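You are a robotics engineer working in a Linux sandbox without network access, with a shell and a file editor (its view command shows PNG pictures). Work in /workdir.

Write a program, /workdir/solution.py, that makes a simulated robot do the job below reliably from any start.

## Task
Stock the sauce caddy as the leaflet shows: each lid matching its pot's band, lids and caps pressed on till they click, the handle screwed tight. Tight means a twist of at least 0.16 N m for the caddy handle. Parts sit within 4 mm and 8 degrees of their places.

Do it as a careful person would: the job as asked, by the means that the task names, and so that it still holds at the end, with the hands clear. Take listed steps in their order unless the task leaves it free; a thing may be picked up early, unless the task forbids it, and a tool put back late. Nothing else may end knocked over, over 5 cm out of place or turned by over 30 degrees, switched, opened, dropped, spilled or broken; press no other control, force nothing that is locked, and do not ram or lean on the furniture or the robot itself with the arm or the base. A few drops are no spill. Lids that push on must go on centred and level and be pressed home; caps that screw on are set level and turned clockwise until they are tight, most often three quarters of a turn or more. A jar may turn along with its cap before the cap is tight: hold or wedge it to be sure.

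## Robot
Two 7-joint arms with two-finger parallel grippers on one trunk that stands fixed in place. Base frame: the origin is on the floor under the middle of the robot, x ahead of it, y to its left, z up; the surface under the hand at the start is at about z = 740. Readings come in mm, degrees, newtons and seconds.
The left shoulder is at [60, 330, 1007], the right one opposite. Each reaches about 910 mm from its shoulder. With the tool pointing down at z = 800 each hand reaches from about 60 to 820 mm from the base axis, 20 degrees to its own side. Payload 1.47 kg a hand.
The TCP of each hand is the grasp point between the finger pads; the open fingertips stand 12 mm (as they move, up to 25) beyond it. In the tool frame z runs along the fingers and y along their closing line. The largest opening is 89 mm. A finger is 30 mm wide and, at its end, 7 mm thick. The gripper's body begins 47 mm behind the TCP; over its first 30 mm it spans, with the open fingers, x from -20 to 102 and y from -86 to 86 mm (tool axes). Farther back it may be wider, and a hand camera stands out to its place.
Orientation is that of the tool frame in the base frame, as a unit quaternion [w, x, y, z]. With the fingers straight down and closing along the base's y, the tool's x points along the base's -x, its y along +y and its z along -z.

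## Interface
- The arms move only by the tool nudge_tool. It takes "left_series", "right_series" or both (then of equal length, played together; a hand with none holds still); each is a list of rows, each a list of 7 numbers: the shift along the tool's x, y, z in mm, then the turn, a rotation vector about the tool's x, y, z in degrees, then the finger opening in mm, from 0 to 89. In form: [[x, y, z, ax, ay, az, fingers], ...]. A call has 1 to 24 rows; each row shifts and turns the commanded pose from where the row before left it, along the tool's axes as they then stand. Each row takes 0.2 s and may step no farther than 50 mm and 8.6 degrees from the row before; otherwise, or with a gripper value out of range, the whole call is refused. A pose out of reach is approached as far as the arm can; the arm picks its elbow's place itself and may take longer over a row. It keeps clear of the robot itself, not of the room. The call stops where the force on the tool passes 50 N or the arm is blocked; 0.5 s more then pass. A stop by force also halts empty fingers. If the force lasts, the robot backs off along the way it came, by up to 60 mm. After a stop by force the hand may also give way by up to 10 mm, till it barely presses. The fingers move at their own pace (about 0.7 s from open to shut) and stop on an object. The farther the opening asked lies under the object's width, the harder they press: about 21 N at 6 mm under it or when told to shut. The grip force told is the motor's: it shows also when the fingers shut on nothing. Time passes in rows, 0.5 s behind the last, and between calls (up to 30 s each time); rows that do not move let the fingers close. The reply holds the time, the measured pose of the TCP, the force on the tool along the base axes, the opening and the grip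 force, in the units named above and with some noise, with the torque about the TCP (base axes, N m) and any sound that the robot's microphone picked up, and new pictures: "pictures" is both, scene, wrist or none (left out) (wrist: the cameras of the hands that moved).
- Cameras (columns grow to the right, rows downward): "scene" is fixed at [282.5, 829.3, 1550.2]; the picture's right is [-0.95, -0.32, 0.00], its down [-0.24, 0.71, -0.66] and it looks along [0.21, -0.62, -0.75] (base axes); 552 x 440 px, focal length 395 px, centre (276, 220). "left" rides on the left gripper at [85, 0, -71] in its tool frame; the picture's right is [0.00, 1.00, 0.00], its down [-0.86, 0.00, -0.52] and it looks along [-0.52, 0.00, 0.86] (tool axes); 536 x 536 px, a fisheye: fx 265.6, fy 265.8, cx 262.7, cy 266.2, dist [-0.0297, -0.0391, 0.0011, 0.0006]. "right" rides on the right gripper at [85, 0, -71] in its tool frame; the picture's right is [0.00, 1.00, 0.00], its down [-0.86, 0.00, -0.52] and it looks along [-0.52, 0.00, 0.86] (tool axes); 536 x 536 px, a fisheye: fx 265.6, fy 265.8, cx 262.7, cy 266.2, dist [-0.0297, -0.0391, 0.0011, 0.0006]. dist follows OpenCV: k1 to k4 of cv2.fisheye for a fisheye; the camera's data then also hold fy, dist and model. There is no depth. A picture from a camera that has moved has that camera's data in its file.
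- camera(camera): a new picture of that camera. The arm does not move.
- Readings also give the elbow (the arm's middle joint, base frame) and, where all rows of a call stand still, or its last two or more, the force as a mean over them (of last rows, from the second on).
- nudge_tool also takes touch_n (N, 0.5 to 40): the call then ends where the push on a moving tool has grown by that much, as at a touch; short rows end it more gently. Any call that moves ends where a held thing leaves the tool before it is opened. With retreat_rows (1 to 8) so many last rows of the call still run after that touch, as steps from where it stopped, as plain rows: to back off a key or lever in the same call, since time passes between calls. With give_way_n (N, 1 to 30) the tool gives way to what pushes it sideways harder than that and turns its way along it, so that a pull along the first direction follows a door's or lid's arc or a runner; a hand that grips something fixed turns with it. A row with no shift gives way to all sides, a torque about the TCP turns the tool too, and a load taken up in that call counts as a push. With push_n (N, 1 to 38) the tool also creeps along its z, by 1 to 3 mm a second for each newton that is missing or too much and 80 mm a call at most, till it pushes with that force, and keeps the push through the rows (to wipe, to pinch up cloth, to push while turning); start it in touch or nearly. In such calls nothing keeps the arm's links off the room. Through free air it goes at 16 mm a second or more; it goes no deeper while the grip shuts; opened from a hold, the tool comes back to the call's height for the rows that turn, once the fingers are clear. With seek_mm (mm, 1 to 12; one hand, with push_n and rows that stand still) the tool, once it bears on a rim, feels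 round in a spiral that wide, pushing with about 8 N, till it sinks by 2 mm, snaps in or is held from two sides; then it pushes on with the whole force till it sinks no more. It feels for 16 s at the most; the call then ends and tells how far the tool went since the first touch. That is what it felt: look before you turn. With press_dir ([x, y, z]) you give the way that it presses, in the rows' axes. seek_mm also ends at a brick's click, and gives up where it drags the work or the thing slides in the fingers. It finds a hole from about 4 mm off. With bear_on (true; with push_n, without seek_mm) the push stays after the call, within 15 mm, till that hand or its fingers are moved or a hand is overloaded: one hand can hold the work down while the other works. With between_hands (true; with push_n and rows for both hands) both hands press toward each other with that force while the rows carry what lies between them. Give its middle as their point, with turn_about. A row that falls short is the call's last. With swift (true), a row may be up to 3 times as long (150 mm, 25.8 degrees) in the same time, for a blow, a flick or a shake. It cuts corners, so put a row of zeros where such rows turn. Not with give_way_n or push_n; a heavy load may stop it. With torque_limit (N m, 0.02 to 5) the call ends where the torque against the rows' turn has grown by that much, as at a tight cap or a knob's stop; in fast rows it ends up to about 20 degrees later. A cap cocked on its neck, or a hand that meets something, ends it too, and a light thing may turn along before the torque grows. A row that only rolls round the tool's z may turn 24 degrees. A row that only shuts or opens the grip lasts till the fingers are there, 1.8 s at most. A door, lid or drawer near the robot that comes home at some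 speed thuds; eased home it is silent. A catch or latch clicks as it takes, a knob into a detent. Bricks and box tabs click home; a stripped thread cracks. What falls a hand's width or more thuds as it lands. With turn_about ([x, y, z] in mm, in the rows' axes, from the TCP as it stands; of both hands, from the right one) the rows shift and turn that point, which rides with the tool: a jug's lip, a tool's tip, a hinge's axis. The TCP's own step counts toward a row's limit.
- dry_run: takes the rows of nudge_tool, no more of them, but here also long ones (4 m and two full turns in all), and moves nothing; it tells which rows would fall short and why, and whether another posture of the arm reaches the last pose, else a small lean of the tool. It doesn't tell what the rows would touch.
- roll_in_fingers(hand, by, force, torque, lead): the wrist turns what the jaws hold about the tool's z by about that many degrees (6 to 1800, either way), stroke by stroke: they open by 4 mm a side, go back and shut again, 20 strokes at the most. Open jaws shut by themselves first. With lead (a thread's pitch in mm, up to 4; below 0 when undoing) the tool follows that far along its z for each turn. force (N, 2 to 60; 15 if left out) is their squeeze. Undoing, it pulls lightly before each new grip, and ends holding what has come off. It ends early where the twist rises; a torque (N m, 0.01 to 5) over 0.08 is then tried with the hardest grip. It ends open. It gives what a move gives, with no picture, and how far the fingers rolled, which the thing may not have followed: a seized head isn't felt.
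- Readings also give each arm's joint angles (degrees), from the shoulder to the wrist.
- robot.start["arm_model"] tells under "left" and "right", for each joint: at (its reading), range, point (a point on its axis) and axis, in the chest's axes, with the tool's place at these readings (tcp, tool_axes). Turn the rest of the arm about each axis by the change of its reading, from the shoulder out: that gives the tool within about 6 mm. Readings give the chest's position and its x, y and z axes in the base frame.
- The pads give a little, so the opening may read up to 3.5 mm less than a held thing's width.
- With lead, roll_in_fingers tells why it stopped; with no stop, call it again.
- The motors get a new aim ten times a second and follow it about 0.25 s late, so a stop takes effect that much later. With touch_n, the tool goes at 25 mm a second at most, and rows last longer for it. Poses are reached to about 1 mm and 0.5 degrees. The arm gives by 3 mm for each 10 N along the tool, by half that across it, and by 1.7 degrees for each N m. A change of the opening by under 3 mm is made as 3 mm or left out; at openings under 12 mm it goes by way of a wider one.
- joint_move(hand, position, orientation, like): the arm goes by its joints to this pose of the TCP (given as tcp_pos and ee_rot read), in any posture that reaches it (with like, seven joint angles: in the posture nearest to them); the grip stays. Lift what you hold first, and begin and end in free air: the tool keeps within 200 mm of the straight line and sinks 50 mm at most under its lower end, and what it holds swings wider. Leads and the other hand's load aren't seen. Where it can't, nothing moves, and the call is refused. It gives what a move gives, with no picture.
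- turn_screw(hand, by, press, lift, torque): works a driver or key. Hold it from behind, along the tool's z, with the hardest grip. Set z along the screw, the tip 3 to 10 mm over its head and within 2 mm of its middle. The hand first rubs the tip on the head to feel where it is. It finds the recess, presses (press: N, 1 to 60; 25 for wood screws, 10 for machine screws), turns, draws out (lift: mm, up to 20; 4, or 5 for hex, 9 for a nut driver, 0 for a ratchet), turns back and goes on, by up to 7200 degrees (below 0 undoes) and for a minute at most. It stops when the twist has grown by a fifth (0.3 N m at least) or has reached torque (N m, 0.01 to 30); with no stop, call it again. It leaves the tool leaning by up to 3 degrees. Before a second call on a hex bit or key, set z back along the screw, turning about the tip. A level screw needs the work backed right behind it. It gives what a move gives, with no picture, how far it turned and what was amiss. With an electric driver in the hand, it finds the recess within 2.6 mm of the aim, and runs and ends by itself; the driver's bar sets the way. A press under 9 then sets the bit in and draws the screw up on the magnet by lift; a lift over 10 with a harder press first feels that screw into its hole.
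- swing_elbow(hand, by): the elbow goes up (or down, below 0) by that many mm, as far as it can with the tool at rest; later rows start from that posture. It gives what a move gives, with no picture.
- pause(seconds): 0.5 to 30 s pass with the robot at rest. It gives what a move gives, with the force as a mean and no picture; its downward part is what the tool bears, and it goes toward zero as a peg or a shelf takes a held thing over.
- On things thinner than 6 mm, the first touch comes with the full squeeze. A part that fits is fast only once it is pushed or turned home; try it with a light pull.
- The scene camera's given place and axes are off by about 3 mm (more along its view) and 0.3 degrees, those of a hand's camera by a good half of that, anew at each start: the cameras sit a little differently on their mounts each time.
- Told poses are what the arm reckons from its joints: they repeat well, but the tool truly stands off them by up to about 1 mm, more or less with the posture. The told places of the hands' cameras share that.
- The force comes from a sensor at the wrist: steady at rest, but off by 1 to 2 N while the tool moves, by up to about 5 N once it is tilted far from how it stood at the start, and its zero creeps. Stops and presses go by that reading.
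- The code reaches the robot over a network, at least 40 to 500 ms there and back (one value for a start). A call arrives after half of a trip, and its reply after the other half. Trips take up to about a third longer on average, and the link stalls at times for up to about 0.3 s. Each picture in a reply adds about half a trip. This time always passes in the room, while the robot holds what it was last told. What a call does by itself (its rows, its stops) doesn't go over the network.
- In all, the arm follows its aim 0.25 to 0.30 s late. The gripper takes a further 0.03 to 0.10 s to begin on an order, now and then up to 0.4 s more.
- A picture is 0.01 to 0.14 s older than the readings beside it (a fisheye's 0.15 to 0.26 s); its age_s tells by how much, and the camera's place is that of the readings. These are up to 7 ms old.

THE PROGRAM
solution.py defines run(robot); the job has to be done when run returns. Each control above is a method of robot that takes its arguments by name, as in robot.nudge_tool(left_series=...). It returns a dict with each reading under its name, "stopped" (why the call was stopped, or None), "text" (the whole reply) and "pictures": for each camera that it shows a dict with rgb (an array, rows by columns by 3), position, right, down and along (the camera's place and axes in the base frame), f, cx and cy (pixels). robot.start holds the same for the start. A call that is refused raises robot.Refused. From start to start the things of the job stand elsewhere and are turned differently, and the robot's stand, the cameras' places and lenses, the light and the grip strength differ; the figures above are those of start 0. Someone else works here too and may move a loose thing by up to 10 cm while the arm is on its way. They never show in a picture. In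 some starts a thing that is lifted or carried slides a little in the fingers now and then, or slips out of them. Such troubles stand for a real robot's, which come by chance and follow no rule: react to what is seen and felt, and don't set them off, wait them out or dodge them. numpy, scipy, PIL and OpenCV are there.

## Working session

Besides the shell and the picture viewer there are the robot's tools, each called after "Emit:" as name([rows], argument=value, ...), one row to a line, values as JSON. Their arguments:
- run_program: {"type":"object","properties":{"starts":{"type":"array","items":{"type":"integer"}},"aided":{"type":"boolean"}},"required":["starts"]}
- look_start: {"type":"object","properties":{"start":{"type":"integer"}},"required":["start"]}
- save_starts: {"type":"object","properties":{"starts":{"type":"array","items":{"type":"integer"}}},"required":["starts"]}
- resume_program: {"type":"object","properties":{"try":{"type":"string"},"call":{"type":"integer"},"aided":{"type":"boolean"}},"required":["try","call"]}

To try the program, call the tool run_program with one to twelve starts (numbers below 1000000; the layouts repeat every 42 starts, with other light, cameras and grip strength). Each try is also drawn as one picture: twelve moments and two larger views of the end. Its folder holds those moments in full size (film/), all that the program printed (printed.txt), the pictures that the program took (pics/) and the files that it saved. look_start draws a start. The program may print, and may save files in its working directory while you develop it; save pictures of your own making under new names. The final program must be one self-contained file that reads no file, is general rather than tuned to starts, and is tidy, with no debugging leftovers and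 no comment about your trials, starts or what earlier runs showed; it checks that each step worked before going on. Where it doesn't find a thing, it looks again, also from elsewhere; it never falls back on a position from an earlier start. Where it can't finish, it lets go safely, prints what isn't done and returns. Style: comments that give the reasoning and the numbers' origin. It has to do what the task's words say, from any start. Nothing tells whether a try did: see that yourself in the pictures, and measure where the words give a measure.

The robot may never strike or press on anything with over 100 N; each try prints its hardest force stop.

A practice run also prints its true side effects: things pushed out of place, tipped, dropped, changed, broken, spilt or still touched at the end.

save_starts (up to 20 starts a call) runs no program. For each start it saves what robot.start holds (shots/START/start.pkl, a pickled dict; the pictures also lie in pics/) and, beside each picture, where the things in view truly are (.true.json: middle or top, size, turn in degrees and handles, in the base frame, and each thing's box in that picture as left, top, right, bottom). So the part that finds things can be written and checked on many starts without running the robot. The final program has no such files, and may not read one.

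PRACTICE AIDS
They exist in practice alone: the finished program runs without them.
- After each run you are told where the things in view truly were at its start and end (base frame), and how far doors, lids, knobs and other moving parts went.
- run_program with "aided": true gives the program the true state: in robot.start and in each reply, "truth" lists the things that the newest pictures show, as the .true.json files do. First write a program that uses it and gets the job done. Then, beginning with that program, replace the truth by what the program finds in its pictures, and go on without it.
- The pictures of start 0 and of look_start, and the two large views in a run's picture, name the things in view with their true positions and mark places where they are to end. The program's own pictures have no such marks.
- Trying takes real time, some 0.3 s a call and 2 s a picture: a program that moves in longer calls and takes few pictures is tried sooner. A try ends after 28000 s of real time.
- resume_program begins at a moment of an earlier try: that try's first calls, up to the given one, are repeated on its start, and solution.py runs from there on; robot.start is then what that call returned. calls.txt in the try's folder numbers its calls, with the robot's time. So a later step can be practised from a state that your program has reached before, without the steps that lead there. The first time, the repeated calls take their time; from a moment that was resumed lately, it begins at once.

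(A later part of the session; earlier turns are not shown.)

Emit:
run_program(starts=[5,14,15,16,17,18,19,20,21,22,23,24], aided=true)

```text
start 5: the program ran to its end; ended at 14 s after 6 calls; force stops 0; side effects: none; picture: runs/010_start5/film.png
truly, at the start (base frame, mm): sauce caddy middle [428.0, -20.0, 760.0], turned -90.0 degrees; carrot pot middle [298.0, 286.0, 773.0], turned -85.0 degrees; celery pot middle [319.0, 396.0, 773.0], turned -83.0 degrees; onion pot middle [446.0, -435.0, 773.0], turned -168.0 degrees; garlic pot middle [270.0, -419.0, 773.0], turned 168.0 degrees; tomato pot middle [382.0, 213.0, 773.0], turned -85.0 degrees; walnut pot middle [285.0, -330.0, 773.0], turned -90.0 degrees; oil cruet middle [567.0, 264.0, 797.0], turned 24.0 degrees; vinegar cruet middle [585.0, -278.0, 787.0], turned -87.0 degrees; small salt shaker middle [451.0, 340.0, 783.0], turned -85.0 degrees; small pepper shaker middle [441.0, -316.0, 783.0], turned -11.0 degrees; orange pot lid middle [375.0, 293.0, 756.0], turned -85.0 degrees; green pot lid middle [253.0, 200.0, 753.0], turned -51.0 degrees; white pot lid middle [357.0, -356.0, 756.0], turned 166.0 degrees; yellow pot lid middle [252.0, -229.0, 756.0], turned 17.0 degrees; red pot lid middle [240.0, 386.0, 753.0], turned 86.0 degrees
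truly, at the end (base frame, mm): sauce caddy middle [428.0, -20.0, 760.0], turned -90.0 degrees; carrot pot middle [298.0, 286.0, 773.0], turned -85.0 degrees; celery pot middle [319.0, 396.0, 773.0], turned -83.0 degrees; onion pot middle [446.0, -435.0, 773.0], turned -168.0 degrees; garlic pot middle [270.0, -419.0, 773.0], turned 168.0 degrees; tomato pot middle [382.0, 213.0, 773.0], turned -85.0 degrees; walnut pot middle [285.0, -330.0, 773.0], turned -90.0 degrees; oil cruet middle [567.0, 264.0, 797.0], turned 24.0 degrees; vinegar cruet middle [585.0, -278.0, 787.0], turned -87.0 degrees; small salt shaker middle [451.0, 340.0, 783.0], turned -85.0 degrees; small pepper shaker middle [441.0, -316.0, 783.0], turned -11.0 degrees; orange pot lid middle [375.0, 293.0, 756.0], turned -85.0 degrees; green pot lid middle [253.0, 200.0, 753.0], turned -51.0 degrees; white pot lid middle [357.0, -356.0, 756.0], turned 166.0 degrees; red pot lid middle [240.0, 386.0, 753.0], turned 86.0 degrees; brown pot lid middle [360.0, -461.0, 754.0], turned 15.0 degrees

start 14: the program ran to its end; ended at 10 s after 6 calls; force stops 0; side effects: none; picture: runs/010_start14/film.png
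truly, at the start (base frame, mm): sauce caddy middle [528.0, 30.0, 760.0], turned -90.0 degrees; carrot pot middle [385.0, 340.0, 773.0], turned -90.0 degrees; celery pot middle [463.0, 458.0, 773.0], turned 114.0 degrees; onion pot middle [383.0, -356.0, 773.0], turned -91.0 degrees; garlic pot middle [465.0, -198.0, 773.0], turned -91.0 degrees; tomato pot middle [463.0, 260.0, 773.0], turned -90.0 degrees; walnut pot middle [327.0, -289.0, 769.0], turned 5.0 degrees; oil cruet middle [689.0, 332.0, 787.0], turned 124.0 degrees; vinegar cruet middle [742.0, -343.0, 760.0], turned 91.0 degrees; small salt shaker middle [534.0, 347.0, 783.0], turned -103.0 degrees; small pepper shaker middle [526.0, -237.0, 783.0], turned -97.0 degrees; orange pot lid middle [463.0, 340.0, 756.0], turned -90.0 degrees; green pot lid middle [357.0, 205.0, 752.0], turned 127.0 degrees; white pot lid middle [463.0, -278.0, 756.0], turned -91.0 degrees; yellow pot lid middle [350.0, -168.0, 754.0], turned -59.0 degrees; red pot lid middle [373.0, 469.0, 755.0], turned -175.0 degrees
truly, at the end (base frame, mm): sauce caddy middle [528.0, 30.0, 760.0], turned -90.0 degrees; carrot pot middle [385.0, 340.0, 773.0], turned -90.0 degrees; celery pot middle [463.0, 458.0, 773.0], turned 114.0 degrees; onion pot middle [383.0, -356.0, 773.0], turned -91.0 degrees; garlic pot middle [465.0, -198.0, 773.0], turned -91.0 degrees; tomato pot middle [463.0, 260.0, 773.0], turned -90.0 degrees; walnut pot middle [327.0, -289.0, 769.0], turned 5.0 degrees; oil cruet middle [689.0, 332.0, 787.0], turned 124.0 degrees; vinegar cruet middle [742.0, -343.0, 760.0], turned 91.0 degrees; small salt shaker middle [534.0, 347.0, 783.0], turned -103.0 degrees; small pepper shaker middle [526.0, -237.0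, 783.0], turned -97.0 degrees; orange pot lid middle [463.0, 340.0, 756.0], turned -90.0 degrees; green pot lid middle [357.0, 205.0, 752.0], turned 127.0 degrees; white pot lid middle [463.0, -278.0, 756.0], turned -91.0 degrees; yellow pot lid middle [350.0, -168.0, 754.0], turned -59.0 degrees; red pot lid middle [373.0, 469.0, 755.0], turned -175.0 degrees

start 15: the program ran to its end; ended at 20 s after 6 calls; force stops 0; side effects: none; picture: runs/010_start15/film.png
truly, at the start (base frame, mm): sauce caddy middle [531.0, 40.0, 760.0], turned -92.0 degrees; carrot pot middle [359.0, 350.0, 773.0], turned 179.0 degrees; celery pot middle [463.0, 479.0, 769.0], turned -174.0 degrees; onion pot middle [384.0, -399.0, 773.0], turned -109.0 degrees; garlic pot middle [545.0, -202.0, 773.0], turned 148.0 degrees; tomato pot middle [459.0, 236.0, 773.0], turned -2.0 degrees; walnut pot middle [349.0, -281.0, 773.0], turned 140.0 degrees; oil cruet middle [653.0, 383.0, 797.0], turned 156.0 degrees; vinegar cruet middle [724.0, -469.0, 760.0], turned 87.0 degrees; small salt shaker middle [550.0, 255.0, 783.0], turned -173.0 degrees; small pepper shaker middle [464.0, -290.0, 783.0], turned -133.0 degrees; orange pot lid middle [468.0, 337.0, 756.0], turned -89.0 degrees; green pot lid middle [347.0, 219.0, 752.0], turned -120.0 degrees; white pot lid middle [544.0, -411.0, 754.0], turned -169.0 degrees; yellow pot lid middle [433.0, -180.0, 756.0], turned 29.0 degrees; red pot lid middle [384.0, 460.0, 756.0], turned -14.0 degrees
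truly, at the end (base frame, mm): sauce caddy middle [531.0, 40.0, 760.0], turned -92.0 degrees; carrot pot middle [359.0, 350.0, 773.0], turned 179.0 degrees; celery pot middle [463.0, 479.0, 769.0], turned -174.0 degrees; onion pot middle [384.0, -399.0, 773.0], turned -109.0 degrees; garlic pot middle [545.0, -202.0, 773.0], turned 148.0 degrees; tomato pot middle [459.0, 236.0, 773.0], turned -2.0 degrees; walnut pot middle [349.0, -281.0, 773.0], turned 140.0 degrees; oil cruet middle [653.0, 383.0, 797.0], turned 156.0 degrees; vinegar cruet middle [724.0, -469.0, 760.0], turned 87.0 degrees; small salt shaker middle [550.0, 255.0, 783.0], turned -173.0 degrees; small pepper shaker middle [464.0, -290.0, 783.0], turned -133.0 degrees; orange pot lid middle [468.0, 337.0, 756.0], turned -89.0 degrees; green pot lid middle [347.0, 219.0, 752.0], turned -120.0 degrees; white pot lid middle [544.0, -411.0, 754.0], turned -169.0 degrees; yellow pot lid middle [433.0, -180.0, 756.0], turned 29.0 degrees; red pot lid middle [384.0, 460.0, 756.0], turned -14.0 degrees

start 16: the program ran to its end; ended at 18 s after 6 calls; force stops 0; side effects: none; picture: runs/010_start16/film.png
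truly, at the start (base frame, mm): sauce caddy middle [578.0, 180.0, 760.0], turned -90.0 degrees; carrot pot middle [435.0, 490.0, 773.0], turned -90.0 degrees; celery pot middle [531.0, 602.0, 773.0], turned -69.0 degrees; onion pot middle [438.0, -248.0, 773.0], turned -145.0 degrees; garlic pot middle [543.0, -22.0, 773.0], turned 86.0 degrees; tomato pot middle [507.0, 395.0, 773.0], turned -106.0 degrees; walnut pot middle [398.0, -121.0, 773.0], turned 17.0 degrees; oil cruet middle [643.0, 433.0, 797.0], turned 60.0 degrees; vinegar cruet middle [650.0, -23.0, 797.0], turned -159.0 degrees; small salt shaker middle [573.0, 439.0, 783.0], turned 106.0 degrees; small pepper shaker middle [506.0, -250.0, 783.0], turned 63.0 degrees; orange pot lid middle [513.0, 490.0, 756.0], turned -90.0 degrees; green pot lid middle [390.0, 372.0, 752.0], turned -104.0 degrees; white pot lid middle [513.0, -130.0, 756.0], turned -90.0 degrees; yellow pot lid middle [428.0, -19.0, 756.0], turned 11.0 degrees; red pot lid middle [396.0, 598.0, 753.0], turned -136.0 degrees
truly, at the end (base frame, mm): sauce caddy middle [578.0, 180.0, 760.0], turned -90.0 degrees; carrot pot middle [435.0, 490.0, 773.0], turned -90.0 degrees; celery pot middle [531.0, 602.0, 773.0], turned -69.0 degrees; onion pot middle [438.0, -248.0, 773.0], turned -145.0 degrees; garlic pot middle [543.0, -22.0, 773.0], turned 86.0 degrees; tomato pot middle [507.0, 395.0, 773.0], turned -106.0 degrees; walnut pot middle [398.0, -121.0, 773.0], turned 17.0 degrees; oil cruet middle [643.0, 433.0, 797.0], turned 60.0 degrees; vinegar cruet middle [650.0, -23.0, 797.0], turned -159.0 degrees; small salt shaker middle [573.0, 439.0, 783.0], turned 106.0 degrees; small pepper shaker middle [506.0, -250.0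, 783.0], turned 63.0 degrees; orange pot lid middle [513.0, 490.0, 756.0], turned -90.0 degrees; green pot lid middle [390.0, 372.0, 752.0], turned -104.0 degrees; white pot lid middle [513.0, -130.0, 756.0], turned -90.0 degrees; yellow pot lid middle [428.0, -19.0, 756.0], turned 11.0 degrees; red pot lid middle [396.0, 598.0, 753.0], turned -136.0 degrees

start 17: the program ran to its end; ended at 18 s after 6 calls; force stops 0; side effects: none; picture: runs/010_start17/film.png
truly, at the start (base frame, mm): sauce caddy middle [537.0, 156.0, 760.0], turned 3.0 degrees; carrot pot middle [366.0, 440.0, 773.0], turned -93.0 degrees; celery pot middle [460.0, 557.0, 773.0], turned -88.0 degrees; onion pot middle [544.0, -321.0, 769.0], turned 58.0 degrees; garlic pot middle [463.0, -88.0, 773.0], turned 124.0 degrees; tomato pot middle [516.0, 426.0, 773.0], turned -95.0 degrees; walnut pot middle [327.0, -196.0, 769.0], turned 167.0 degrees; oil cruet middle [616.0, 441.0, 797.0], turned -155.0 degrees; vinegar cruet middle [694.0, -194.0, 787.0], turned 153.0 degrees; small salt shaker middle [522.0, 358.0, 783.0], turned 44.0 degrees; small pepper shaker middle [465.0, -269.0, 783.0], turned -35.0 degrees; orange pot lid middle [444.0, 436.0, 756.0], turned -93.0 degrees; green pot lid middle [428.0, 354.0, 756.0], turned -45.0 degrees; white pot lid middle [463.0, -180.0, 756.0], turned -90.0 degrees; yellow pot lid middle [345.0, -70.0, 753.0], turned 26.0 degrees; red pot lid middle [349.0, 540.0, 756.0], turned -170.0 degrees
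truly, at the end (base frame, mm): sauce caddy middle [537.0, 156.0, 760.0], turned 3.0 degrees; carrot pot middle [366.0, 440.0, 773.0], turned -93.0 degrees; celery pot middle [460.0, 557.0, 773.0], turned -88.0 degrees; onion pot middle [544.0, -321.0, 769.0], turned 58.0 degrees; garlic pot middle [463.0, -88.0, 773.0], turned 124.0 degrees; tomato pot middle [516.0, 426.0, 773.0], turned -95.0 degrees; walnut pot middle [327.0, -196.0, 769.0], turned 167.0 degrees; oil cruet middle [616.0, 441.0, 797.0], turned -155.0 degrees; vinegar cruet middle [694.0, -194.0, 787.0], turned 153.0 degrees; small salt shaker middle [522.0, 358.0, 783.0], turned 44.0 degrees; small pepper shaker middle [465.0, -269.0, 783.0], turned -35.0 degrees; orange pot lid middle [444.0, 436.0, 756.0], turned -93.0 degrees; green pot lid middle [428.0, 354.0, 756.0], turned -45.0 degrees; white pot lid middle [463.0, -180.0, 756.0], turned -90.0 degrees; yellow pot lid middle [345.0, -70.0, 753.0], turned 26.0 degrees; red pot lid middle [349.0, 540.0, 756.0], turned -170.0 degrees

start 18: the program ran to its end; ended at 15 s after 6 calls; force stops 0; side effects: none; picture: runs/010_start18/film.png
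truly, at the start (base frame, mm): sauce caddy middle [399.0, -37.0, 760.0], turned 179.0 degrees; carrot pot middle [244.0, 299.0, 773.0], turned 19.0 degrees; celery pot middle [406.0, 392.0, 773.0], turned 177.0 degrees; onion pot middle [261.0, -434.0, 773.0], turned 128.0 degrees; garlic pot middle [376.0, -227.0, 773.0], turned -60.0 degrees; tomato pot middle [344.0, 123.0, 764.0], turned -5.0 degrees; walnut pot middle [285.0, -330.0, 773.0], turned -90.0 degrees; oil cruet middle [531.0, 273.0, 797.0], turned -113.0 degrees; vinegar cruet middle [605.0, -372.0, 787.0], turned -174.0 degrees; small salt shaker middle [443.0, 331.0, 783.0], turned -91.0 degrees; small pepper shaker middle [436.0, -431.0, 783.0], turned -174.0 degrees; orange pot lid middle [362.0, 311.0, 756.0], turned -135.0 degrees; green pot lid middle [243.0, 171.0, 752.0], turned -57.0 degrees; white pot lid middle [356.0, -321.0, 756.0], turned 88.0 degrees; yellow pot lid middle [271.0, -237.0, 756.0], turned 46.0 degrees; red pot lid middle [268.0, 405.0, 756.0], turned 49.0 degrees
truly, at the end (base frame, mm): sauce caddy middle [399.0, -37.0, 760.0], turned 179.0 degrees; carrot pot middle [244.0, 299.0, 773.0], turned 19.0 degrees; celery pot middle [406.0, 392.0, 773.0], turned 177.0 degrees; onion pot middle [261.0, -434.0, 773.0], turned 128.0 degrees; garlic pot middle [376.0, -227.0, 773.0], turned -60.0 degrees; tomato pot middle [344.0, 123.0, 764.0], turned -5.0 degrees; walnut pot middle [285.0, -330.0, 773.0], turned -90.0 degrees; oil cruet middle [531.0, 273.0, 797.0], turned -113.0 degrees; vinegar cruet middle [605.0, -372.0, 787.0], turned -174.0 degrees; small salt shaker middle [443.0, 331.0, 783.0], turned -91.0 degrees; small pepper shaker middle [436.0, -431.0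, 783.0], turned -174.0 degrees; orange pot lid middle [362.0, 311.0, 756.0], turned -135.0 degrees; green pot lid middle [243.0, 171.0, 752.0], turned -57.0 degrees; white pot lid middle [356.0, -321.0, 756.0], turned 88.0 degrees; yellow pot lid middle [271.0, -237.0, 756.0], turned 46.0 degrees; red pot lid middle [268.0, 405.0, 756.0], turned 49.0 degrees

start 19: the program ran to its end; ended at 20 s after 6 calls; force stops 0; side effects: none; picture: runs/010_start19/film.png
truly, at the start (base frame, mm): sauce caddy middle [555.0, 126.0, 760.0], turned 95.0 degrees; carrot pot middle [367.0, 440.0, 773.0], turned 141.0 degrees; celery pot middle [501.0, 563.0, 773.0], turned -140.0 degrees; onion pot middle [345.0, -301.0, 773.0], turned -129.0 degrees; garlic pot middle [463.0, -100.0, 773.0], turned -90.0 degrees; tomato pot middle [463.0, 360.0, 773.0], turned -90.0 degrees; walnut pot middle [327.0, -193.0, 769.0], turned 20.0 degrees; oil cruet middle [640.0, 425.0, 797.0], turned -145.0 degrees; vinegar cruet middle [636.0, -202.0, 797.0], turned -4.0 degrees; small salt shaker middle [552.0, 459.0, 783.0], turned 135.0 degrees; small pepper shaker middle [546.0, -97.0, 783.0], turned 105.0 degrees; orange pot lid middle [463.0, 440.0, 756.0], turned -90.0 degrees; green pot lid middle [363.0, 338.0, 756.0], turned -129.0 degrees; white pot lid middle [422.0, -181.0, 756.0], turned -170.0 degrees; yellow pot lid middle [385.0, -100.0, 756.0], turned -90.0 degrees; red pot lid middle [365.0, 543.0, 756.0], turned -2.0 degrees
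truly, at the end (base frame, mm): sauce caddy middle [555.0, 126.0, 760.0], turned 95.0 degrees; carrot pot middle [367.0, 440.0, 773.0], turned 141.0 degrees; celery pot middle [501.0, 563.0, 773.0], turned -140.0 degrees; onion pot middle [345.0, -301.0, 773.0], turned -129.0 degrees; garlic pot middle [463.0, -100.0, 773.0], turned -90.0 degrees; tomato pot middle [463.0, 360.0, 773.0], turned -90.0 degrees; walnut pot middle [327.0, -193.0, 769.0], turned 20.0 degrees; oil cruet middle [640.0, 425.0, 797.0], turned -145.0 degrees; vinegar cruet middle [636.0, -202.0, 797.0], turned -4.0 degrees; small salt shaker middle [552.0, 459.0, 783.0], turned 135.0 degrees; small pepper shaker middle [546.0, -97.0, 783.0], turned 105.0 degrees; orange pot lid middle [463.0, 440.0, 756.0], turned -90.0 degrees; green pot lid middle [363.0, 338.0, 756.0], turned -129.0 degrees; white pot lid middle [422.0, -181.0, 756.0], turned -170.0 degrees; yellow pot lid middle [385.0, -100.0, 756.0], turned -90.0 degrees; red pot lid middle [365.0, 543.0, 756.0], turned -2.0 degrees

start 20: the program ran to its end; ended at 21 s after 6 calls; force stops 0; side effects: none; picture: runs/010_start20/film.png
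truly, at the start (base frame, mm): sauce caddy middle [393.0, 39.0, 760.0], turned -98.0 degrees; carrot pot middle [476.0, 464.0, 773.0], turned 91.0 degrees; celery pot middle [404.0, 481.0, 769.0], turned 51.0 degrees; onion pot middle [321.0, -421.0, 769.0], turned 27.0 degrees; garlic pot middle [413.0, -200.0, 773.0], turned -90.0 degrees; tomato pot middle [297.0, 249.0, 773.0], turned 99.0 degrees; walnut pot middle [496.0, -250.0, 773.0], turned -125.0 degrees; oil cruet middle [694.0, 261.0, 760.0], turned 88.0 degrees; vinegar cruet middle [653.0, -393.0, 787.0], turned -16.0 degrees; small salt shaker middle [472.0, 410.0, 783.0], turned 89.0 degrees; small pepper shaker middle [475.0, -360.0, 783.0], turned -150.0 degrees; orange pot lid middle [412.0, 264.0, 756.0], turned -110.0 degrees; green pot lid middle [315.0, 365.0, 756.0], turned -137.0 degrees; white pot lid middle [318.0, -282.0, 756.0], turned 106.0 degrees; yellow pot lid middle [317.0, -176.0, 756.0], turned -132.0 degrees; red pot lid middle [285.0, 471.0, 751.0], turned 25.0 degrees
truly, at the end (base frame, mm): sauce caddy middle [393.0, 39.0, 760.0], turned -98.0 degrees; carrot pot middle [476.0, 464.0, 773.0], turned 91.0 degrees; celery pot middle [404.0, 481.0, 769.0], turned 51.0 degrees; onion pot middle [321.0, -421.0, 769.0], turned 27.0 degrees; garlic pot middle [413.0, -200.0, 773.0], turned -90.0 degrees; tomato pot middle [297.0, 249.0, 773.0], turned 99.0 degrees; walnut pot middle [496.0, -250.0, 773.0], turned -125.0 degrees; oil cruet middle [694.0, 261.0, 760.0], turned 88.0 degrees; vinegar cruet middle [653.0, -393.0, 787.0], turned -16.0 degrees; small salt shaker middle [472.0, 410.0, 783.0], turned 89.0 degrees; small pepper shaker middle [475.0, -360.0, 783.0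], turned -150.0 degrees; orange pot lid middle [412.0, 264.0, 756.0], turned -110.0 degrees; green pot lid middle [315.0, 365.0, 756.0], turned -137.0 degrees; white pot lid middle [318.0, -282.0, 756.0], turned 106.0 degrees; yellow pot lid middle [317.0, -176.0, 756.0], turned -132.0 degrees; red pot lid middle [285.0, 471.0, 751.0], turned 25.0 degrees

start 21: the program ran to its end; ended at 14 s after 6 calls; force stops 0; side effects: none; picture: runs/010_start21/film.png
truly, at the start (base frame, mm): sauce caddy middle [532.0, 38.0, 760.0], turned -177.0 degrees; carrot pot middle [398.0, 391.0, 773.0], turned 18.0 degrees; celery pot middle [500.0, 560.0, 764.0], turned -3.0 degrees; onion pot middle [435.0, -310.0, 773.0], turned -90.0 degrees; garlic pot middle [598.0, -348.0, 773.0], turned -22.0 degrees; tomato pot middle [581.0, 402.0, 773.0], turned -49.0 degrees; walnut pot middle [435.0, -230.0, 773.0], turned -90.0 degrees; oil cruet middle [753.0, 329.0, 787.0], turned 112.0 degrees; vinegar cruet middle [706.0, -345.0, 797.0], turned -5.0 degrees; small salt shaker middle [584.0, 548.0, 756.0], turned -179.0 degrees; small pepper shaker middle [593.0, -270.0, 783.0], turned -90.0 degrees; orange pot lid middle [497.0, 388.0, 756.0], turned -91.0 degrees; green pot lid middle [422.0, 282.0, 756.0], turned -171.0 degrees; white pot lid middle [513.0, -230.0, 756.0], turned -90.0 degrees; yellow pot lid middle [409.0, -140.0, 756.0], turned 107.0 degrees; red pot lid middle [393.0, 521.0, 752.0], turned 178.0 degrees
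truly, at the end (base frame, mm): sauce caddy middle [532.0, 38.0, 760.0], turned -177.0 degrees; carrot pot middle [398.0, 391.0, 773.0], turned 18.0 degrees; celery pot middle [500.0, 560.0, 764.0], turned -3.0 degrees; onion pot middle [435.0, -310.0, 773.0], turned -90.0 degrees; garlic pot middle [598.0, -348.0, 773.0], turned -22.0 degrees; tomato pot middle [581.0, 402.0, 773.0], turned -49.0 degrees; walnut pot middle [435.0, -230.0, 773.0], turned -90.0 degrees; oil cruet middle [753.0, 329.0, 787.0], turned 112.0 degrees; vinegar cruet middle [706.0, -345.0, 797.0], turned -5.0 degrees; small salt shaker middle [584.0, 548.0, 756.0], turned -179.0 degrees; small pepper shaker middle [593.0, -270.0, 783.0], turned -90.0 degrees; orange pot lid middle [497.0, 388.0, 756.0], turned -91.0 degrees; green pot lid middle [422.0, 282.0, 756.0], turned -171.0 degrees; white pot lid middle [513.0, -230.0, 756.0], turned -90.0 degrees; yellow pot lid middle [409.0, -140.0, 756.0], turned 107.0 degrees; red pot lid middle [393.0, 521.0, 752.0], turned 178.0 degrees

start 22: the program ran to its end; ended at 21 s after 6 calls; force stops 0; side effects: none; picture: runs/010_start22/film.png
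truly, at the start (base frame, mm): sauce caddy middle [646.0, 25.0, 760.0], turned -89.0 degrees; carrot pot middle [496.0, 346.0, 773.0], turned -92.0 degrees; celery pot middle [609.0, 451.0, 773.0], turned -157.0 degrees; onion pot middle [451.0, -378.0, 773.0], turned 126.0 degrees; garlic pot middle [554.0, -209.0, 773.0], turned -89.0 degrees; tomato pot middle [571.0, 263.0, 773.0], turned -92.0 degrees; walnut pot middle [477.0, -290.0, 773.0], turned -89.0 degrees; oil cruet middle [852.0, 492.0, 760.0], turned -67.0 degrees; vinegar cruet middle [720.0, -169.0, 797.0], turned 110.0 degrees; small salt shaker middle [650.0, 349.0, 783.0], turned 34.0 degrees; small pepper shaker middle [636.0, -328.0, 783.0], turned -89.0 degrees; orange pot lid middle [575.0, 329.0, 756.0], turned -1.0 degrees; green pot lid middle [493.0, 266.0, 756.0], turned -92.0 degrees; white pot lid middle [640.0, -246.0, 756.0], turned 35.0 degrees; yellow pot lid middle [468.0, -194.0, 756.0], turned -11.0 degrees; red pot lid middle [519.0, 429.0, 756.0], turned -5.0 degrees
truly, at the end (base frame, mm): sauce caddy middle [646.0, 25.0, 760.0], turned -89.0 degrees; carrot pot middle [496.0, 346.0, 773.0], turned -92.0 degrees; celery pot middle [609.0, 451.0, 773.0], turned -157.0 degrees; onion pot middle [451.0, -378.0, 773.0], turned 126.0 degrees; garlic pot middle [554.0, -209.0, 773.0], turned -89.0 degrees; tomato pot middle [571.0, 263.0, 773.0], turned -92.0 degrees; walnut pot middle [477.0, -290.0, 773.0], turned -89.0 degrees; oil cruet middle [852.0, 492.0, 760.0], turned -67.0 degrees; vinegar cruet middle [720.0, -169.0, 797.0], turned 110.0 degrees; small salt shaker middle [650.0, 349.0, 783.0], turned 34.0 degrees; small pepper shaker middle [636.0, -328.0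, 783.0], turned -89.0 degrees; orange pot lid middle [575.0, 329.0, 756.0], turned -1.0 degrees; green pot lid middle [493.0, 266.0, 756.0], turned -92.0 degrees; white pot lid middle [640.0, -246.0, 756.0], turned 35.0 degrees; yellow pot lid middle [468.0, -194.0, 756.0], turned -11.0 degrees; red pot lid middle [519.0, 429.0, 756.0], turned -5.0 degrees

start 23: the program ran to its end; ended at 19 s after 6 calls; force stops 0; side effects: none; picture: runs/010_start23/film.png
truly, at the start (base frame, mm): sauce caddy middle [526.0, 75.0, 760.0], turned -90.0 degrees; carrot pot middle [385.0, 390.0, 773.0], turned -90.0 degrees; celery pot middle [550.0, 501.0, 773.0], turned 87.0 degrees; onion pot middle [346.0, -271.0, 773.0], turned -166.0 degrees; garlic pot middle [464.0, -158.0, 773.0], turned -11.0 degrees; tomato pot middle [499.0, 279.0, 773.0], turned -108.0 degrees; walnut pot middle [551.0, -337.0, 773.0], turned 149.0 degrees; oil cruet middle [633.0, 281.0, 797.0], turned -159.0 degrees; vinegar cruet middle [660.0, -350.0, 797.0], turned -25.0 degrees; small salt shaker middle [543.0, 430.0, 783.0], turned -90.0 degrees; small pepper shaker middle [522.0, -219.0, 783.0], turned -84.0 degrees; orange pot lid middle [463.0, 390.0, 756.0], turned -90.0 degrees; green pot lid middle [383.0, 278.0, 756.0], turned 83.0 degrees; white pot lid middle [387.0, -190.0, 756.0], turned -100.0 degrees; yellow pot lid middle [359.0, -105.0, 753.0], turned -121.0 degrees; red pot lid middle [415.0, 478.0, 756.0], turned 3.0 degrees
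truly, at the end (base frame, mm): sauce caddy middle [526.0, 75.0, 760.0], turned -90.0 degrees; carrot pot middle [385.0, 390.0, 773.0], turned -90.0 degrees; celery pot middle [550.0, 501.0, 773.0], turned 87.0 degrees; onion pot middle [346.0, -271.0, 773.0], turned -166.0 degrees; garlic pot middle [464.0, -158.0, 773.0], turned -11.0 degrees; tomato pot middle [499.0, 279.0, 773.0], turned -108.0 degrees; walnut pot middle [551.0, -337.0, 773.0], turned 149.0 degrees; oil cruet middle [633.0, 281.0, 797.0], turned -159.0 degrees; vinegar cruet middle [660.0, -350.0, 797.0], turned -25.0 degrees; small salt shaker middle [543.0, 430.0, 783.0], turned -90.0 degrees; small pepper shaker middle [522.0, -219.0, 783.0], turned -84.0 degrees; orange pot lid middle [463.0, 390.0, 756.0], turned -90.0 degrees; green pot lid middle [383.0, 278.0, 756.0], turned 83.0 degrees; white pot lid middle [387.0, -190.0, 756.0], turned -100.0 degrees; yellow pot lid middle [359.0, -105.0, 753.0], turned -121.0 degrees; red pot lid middle [415.0, 478.0, 756.0], turned 3.0 degrees

start 24: the program ran to its end; ended at 20 s after 6 calls; force stops 0; side effects: none; picture: runs/010_start24/film.png
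truly, at the start (base frame, mm): sauce caddy middle [402.0, 17.0, 760.0], turned -10.0 degrees; carrot pot middle [264.0, 323.0, 773.0], turned -70.0 degrees; celery pot middle [450.0, 369.0, 773.0], turned 47.0 degrees; onion pot middle [285.0, -360.0, 773.0], turned -90.0 degrees; garlic pot middle [363.0, -200.0, 773.0], turned -90.0 degrees; tomato pot middle [363.0, 260.0, 773.0], turned -90.0 degrees; walnut pot middle [285.0, -280.0, 773.0], turned -90.0 degrees; oil cruet middle [604.0, 450.0, 787.0], turned 168.0 degrees; vinegar cruet middle [461.0, -262.0, 797.0], turned -93.0 degrees; small salt shaker middle [450.0, 289.0, 783.0], turned -85.0 degrees; small pepper shaker middle [441.0, -391.0, 783.0], turned -119.0 degrees; orange pot lid middle [363.0, 340.0, 756.0], turned -90.0 degrees; green pot lid middle [265.0, 220.0, 754.0], turned 125.0 degrees; white pot lid middle [363.0, -280.0, 756.0], turned -90.0 degrees; yellow pot lid middle [241.0, -200.0, 756.0], turned -33.0 degrees; red pot lid middle [263.0, 458.0, 754.0], turned 16.0 degrees
truly, at the end (base frame, mm): sauce caddy middle [402.0, 17.0, 760.0], turned -10.0 degrees; carrot pot middle [264.0, 323.0, 773.0], turned -70.0 degrees; celery pot middle [450.0, 369.0, 773.0], turned 47.0 degrees; onion pot middle [285.0, -360.0, 773.0], turned -90.0 degrees; garlic pot middle [363.0, -200.0, 773.0], turned -90.0 degrees; tomato pot middle [363.0, 260.0, 773.0], turned -90.0 degrees; walnut pot middle [285.0, -280.0, 773.0], turned -90.0 degrees; oil cruet middle [604.0, 450.0, 787.0], turned 168.0 degrees; vinegar cruet middle [461.0, -262.0, 797.0], turned -93.0 degrees; small salt shaker middle [450.0, 289.0, 783.0], turned -85.0 degrees; small pepper shaker middle [441.0, -391.0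, 783.0], turned -119.0 degrees; orange pot lid middle [363.0, 340.0, 756.0], turned -90.0 degrees; green pot lid middle [265.0, 220.0, 754.0], turned 125.0 degrees; white pot lid middle [363.0, -280.0, 756.0], turned -90.0 degrees; yellow pot lid middle [241.0, -200.0, 756.0], turned -33.0 degrees; red pot lid middle [263.0, 458.0, 754.0], turned 16.0 degrees
```

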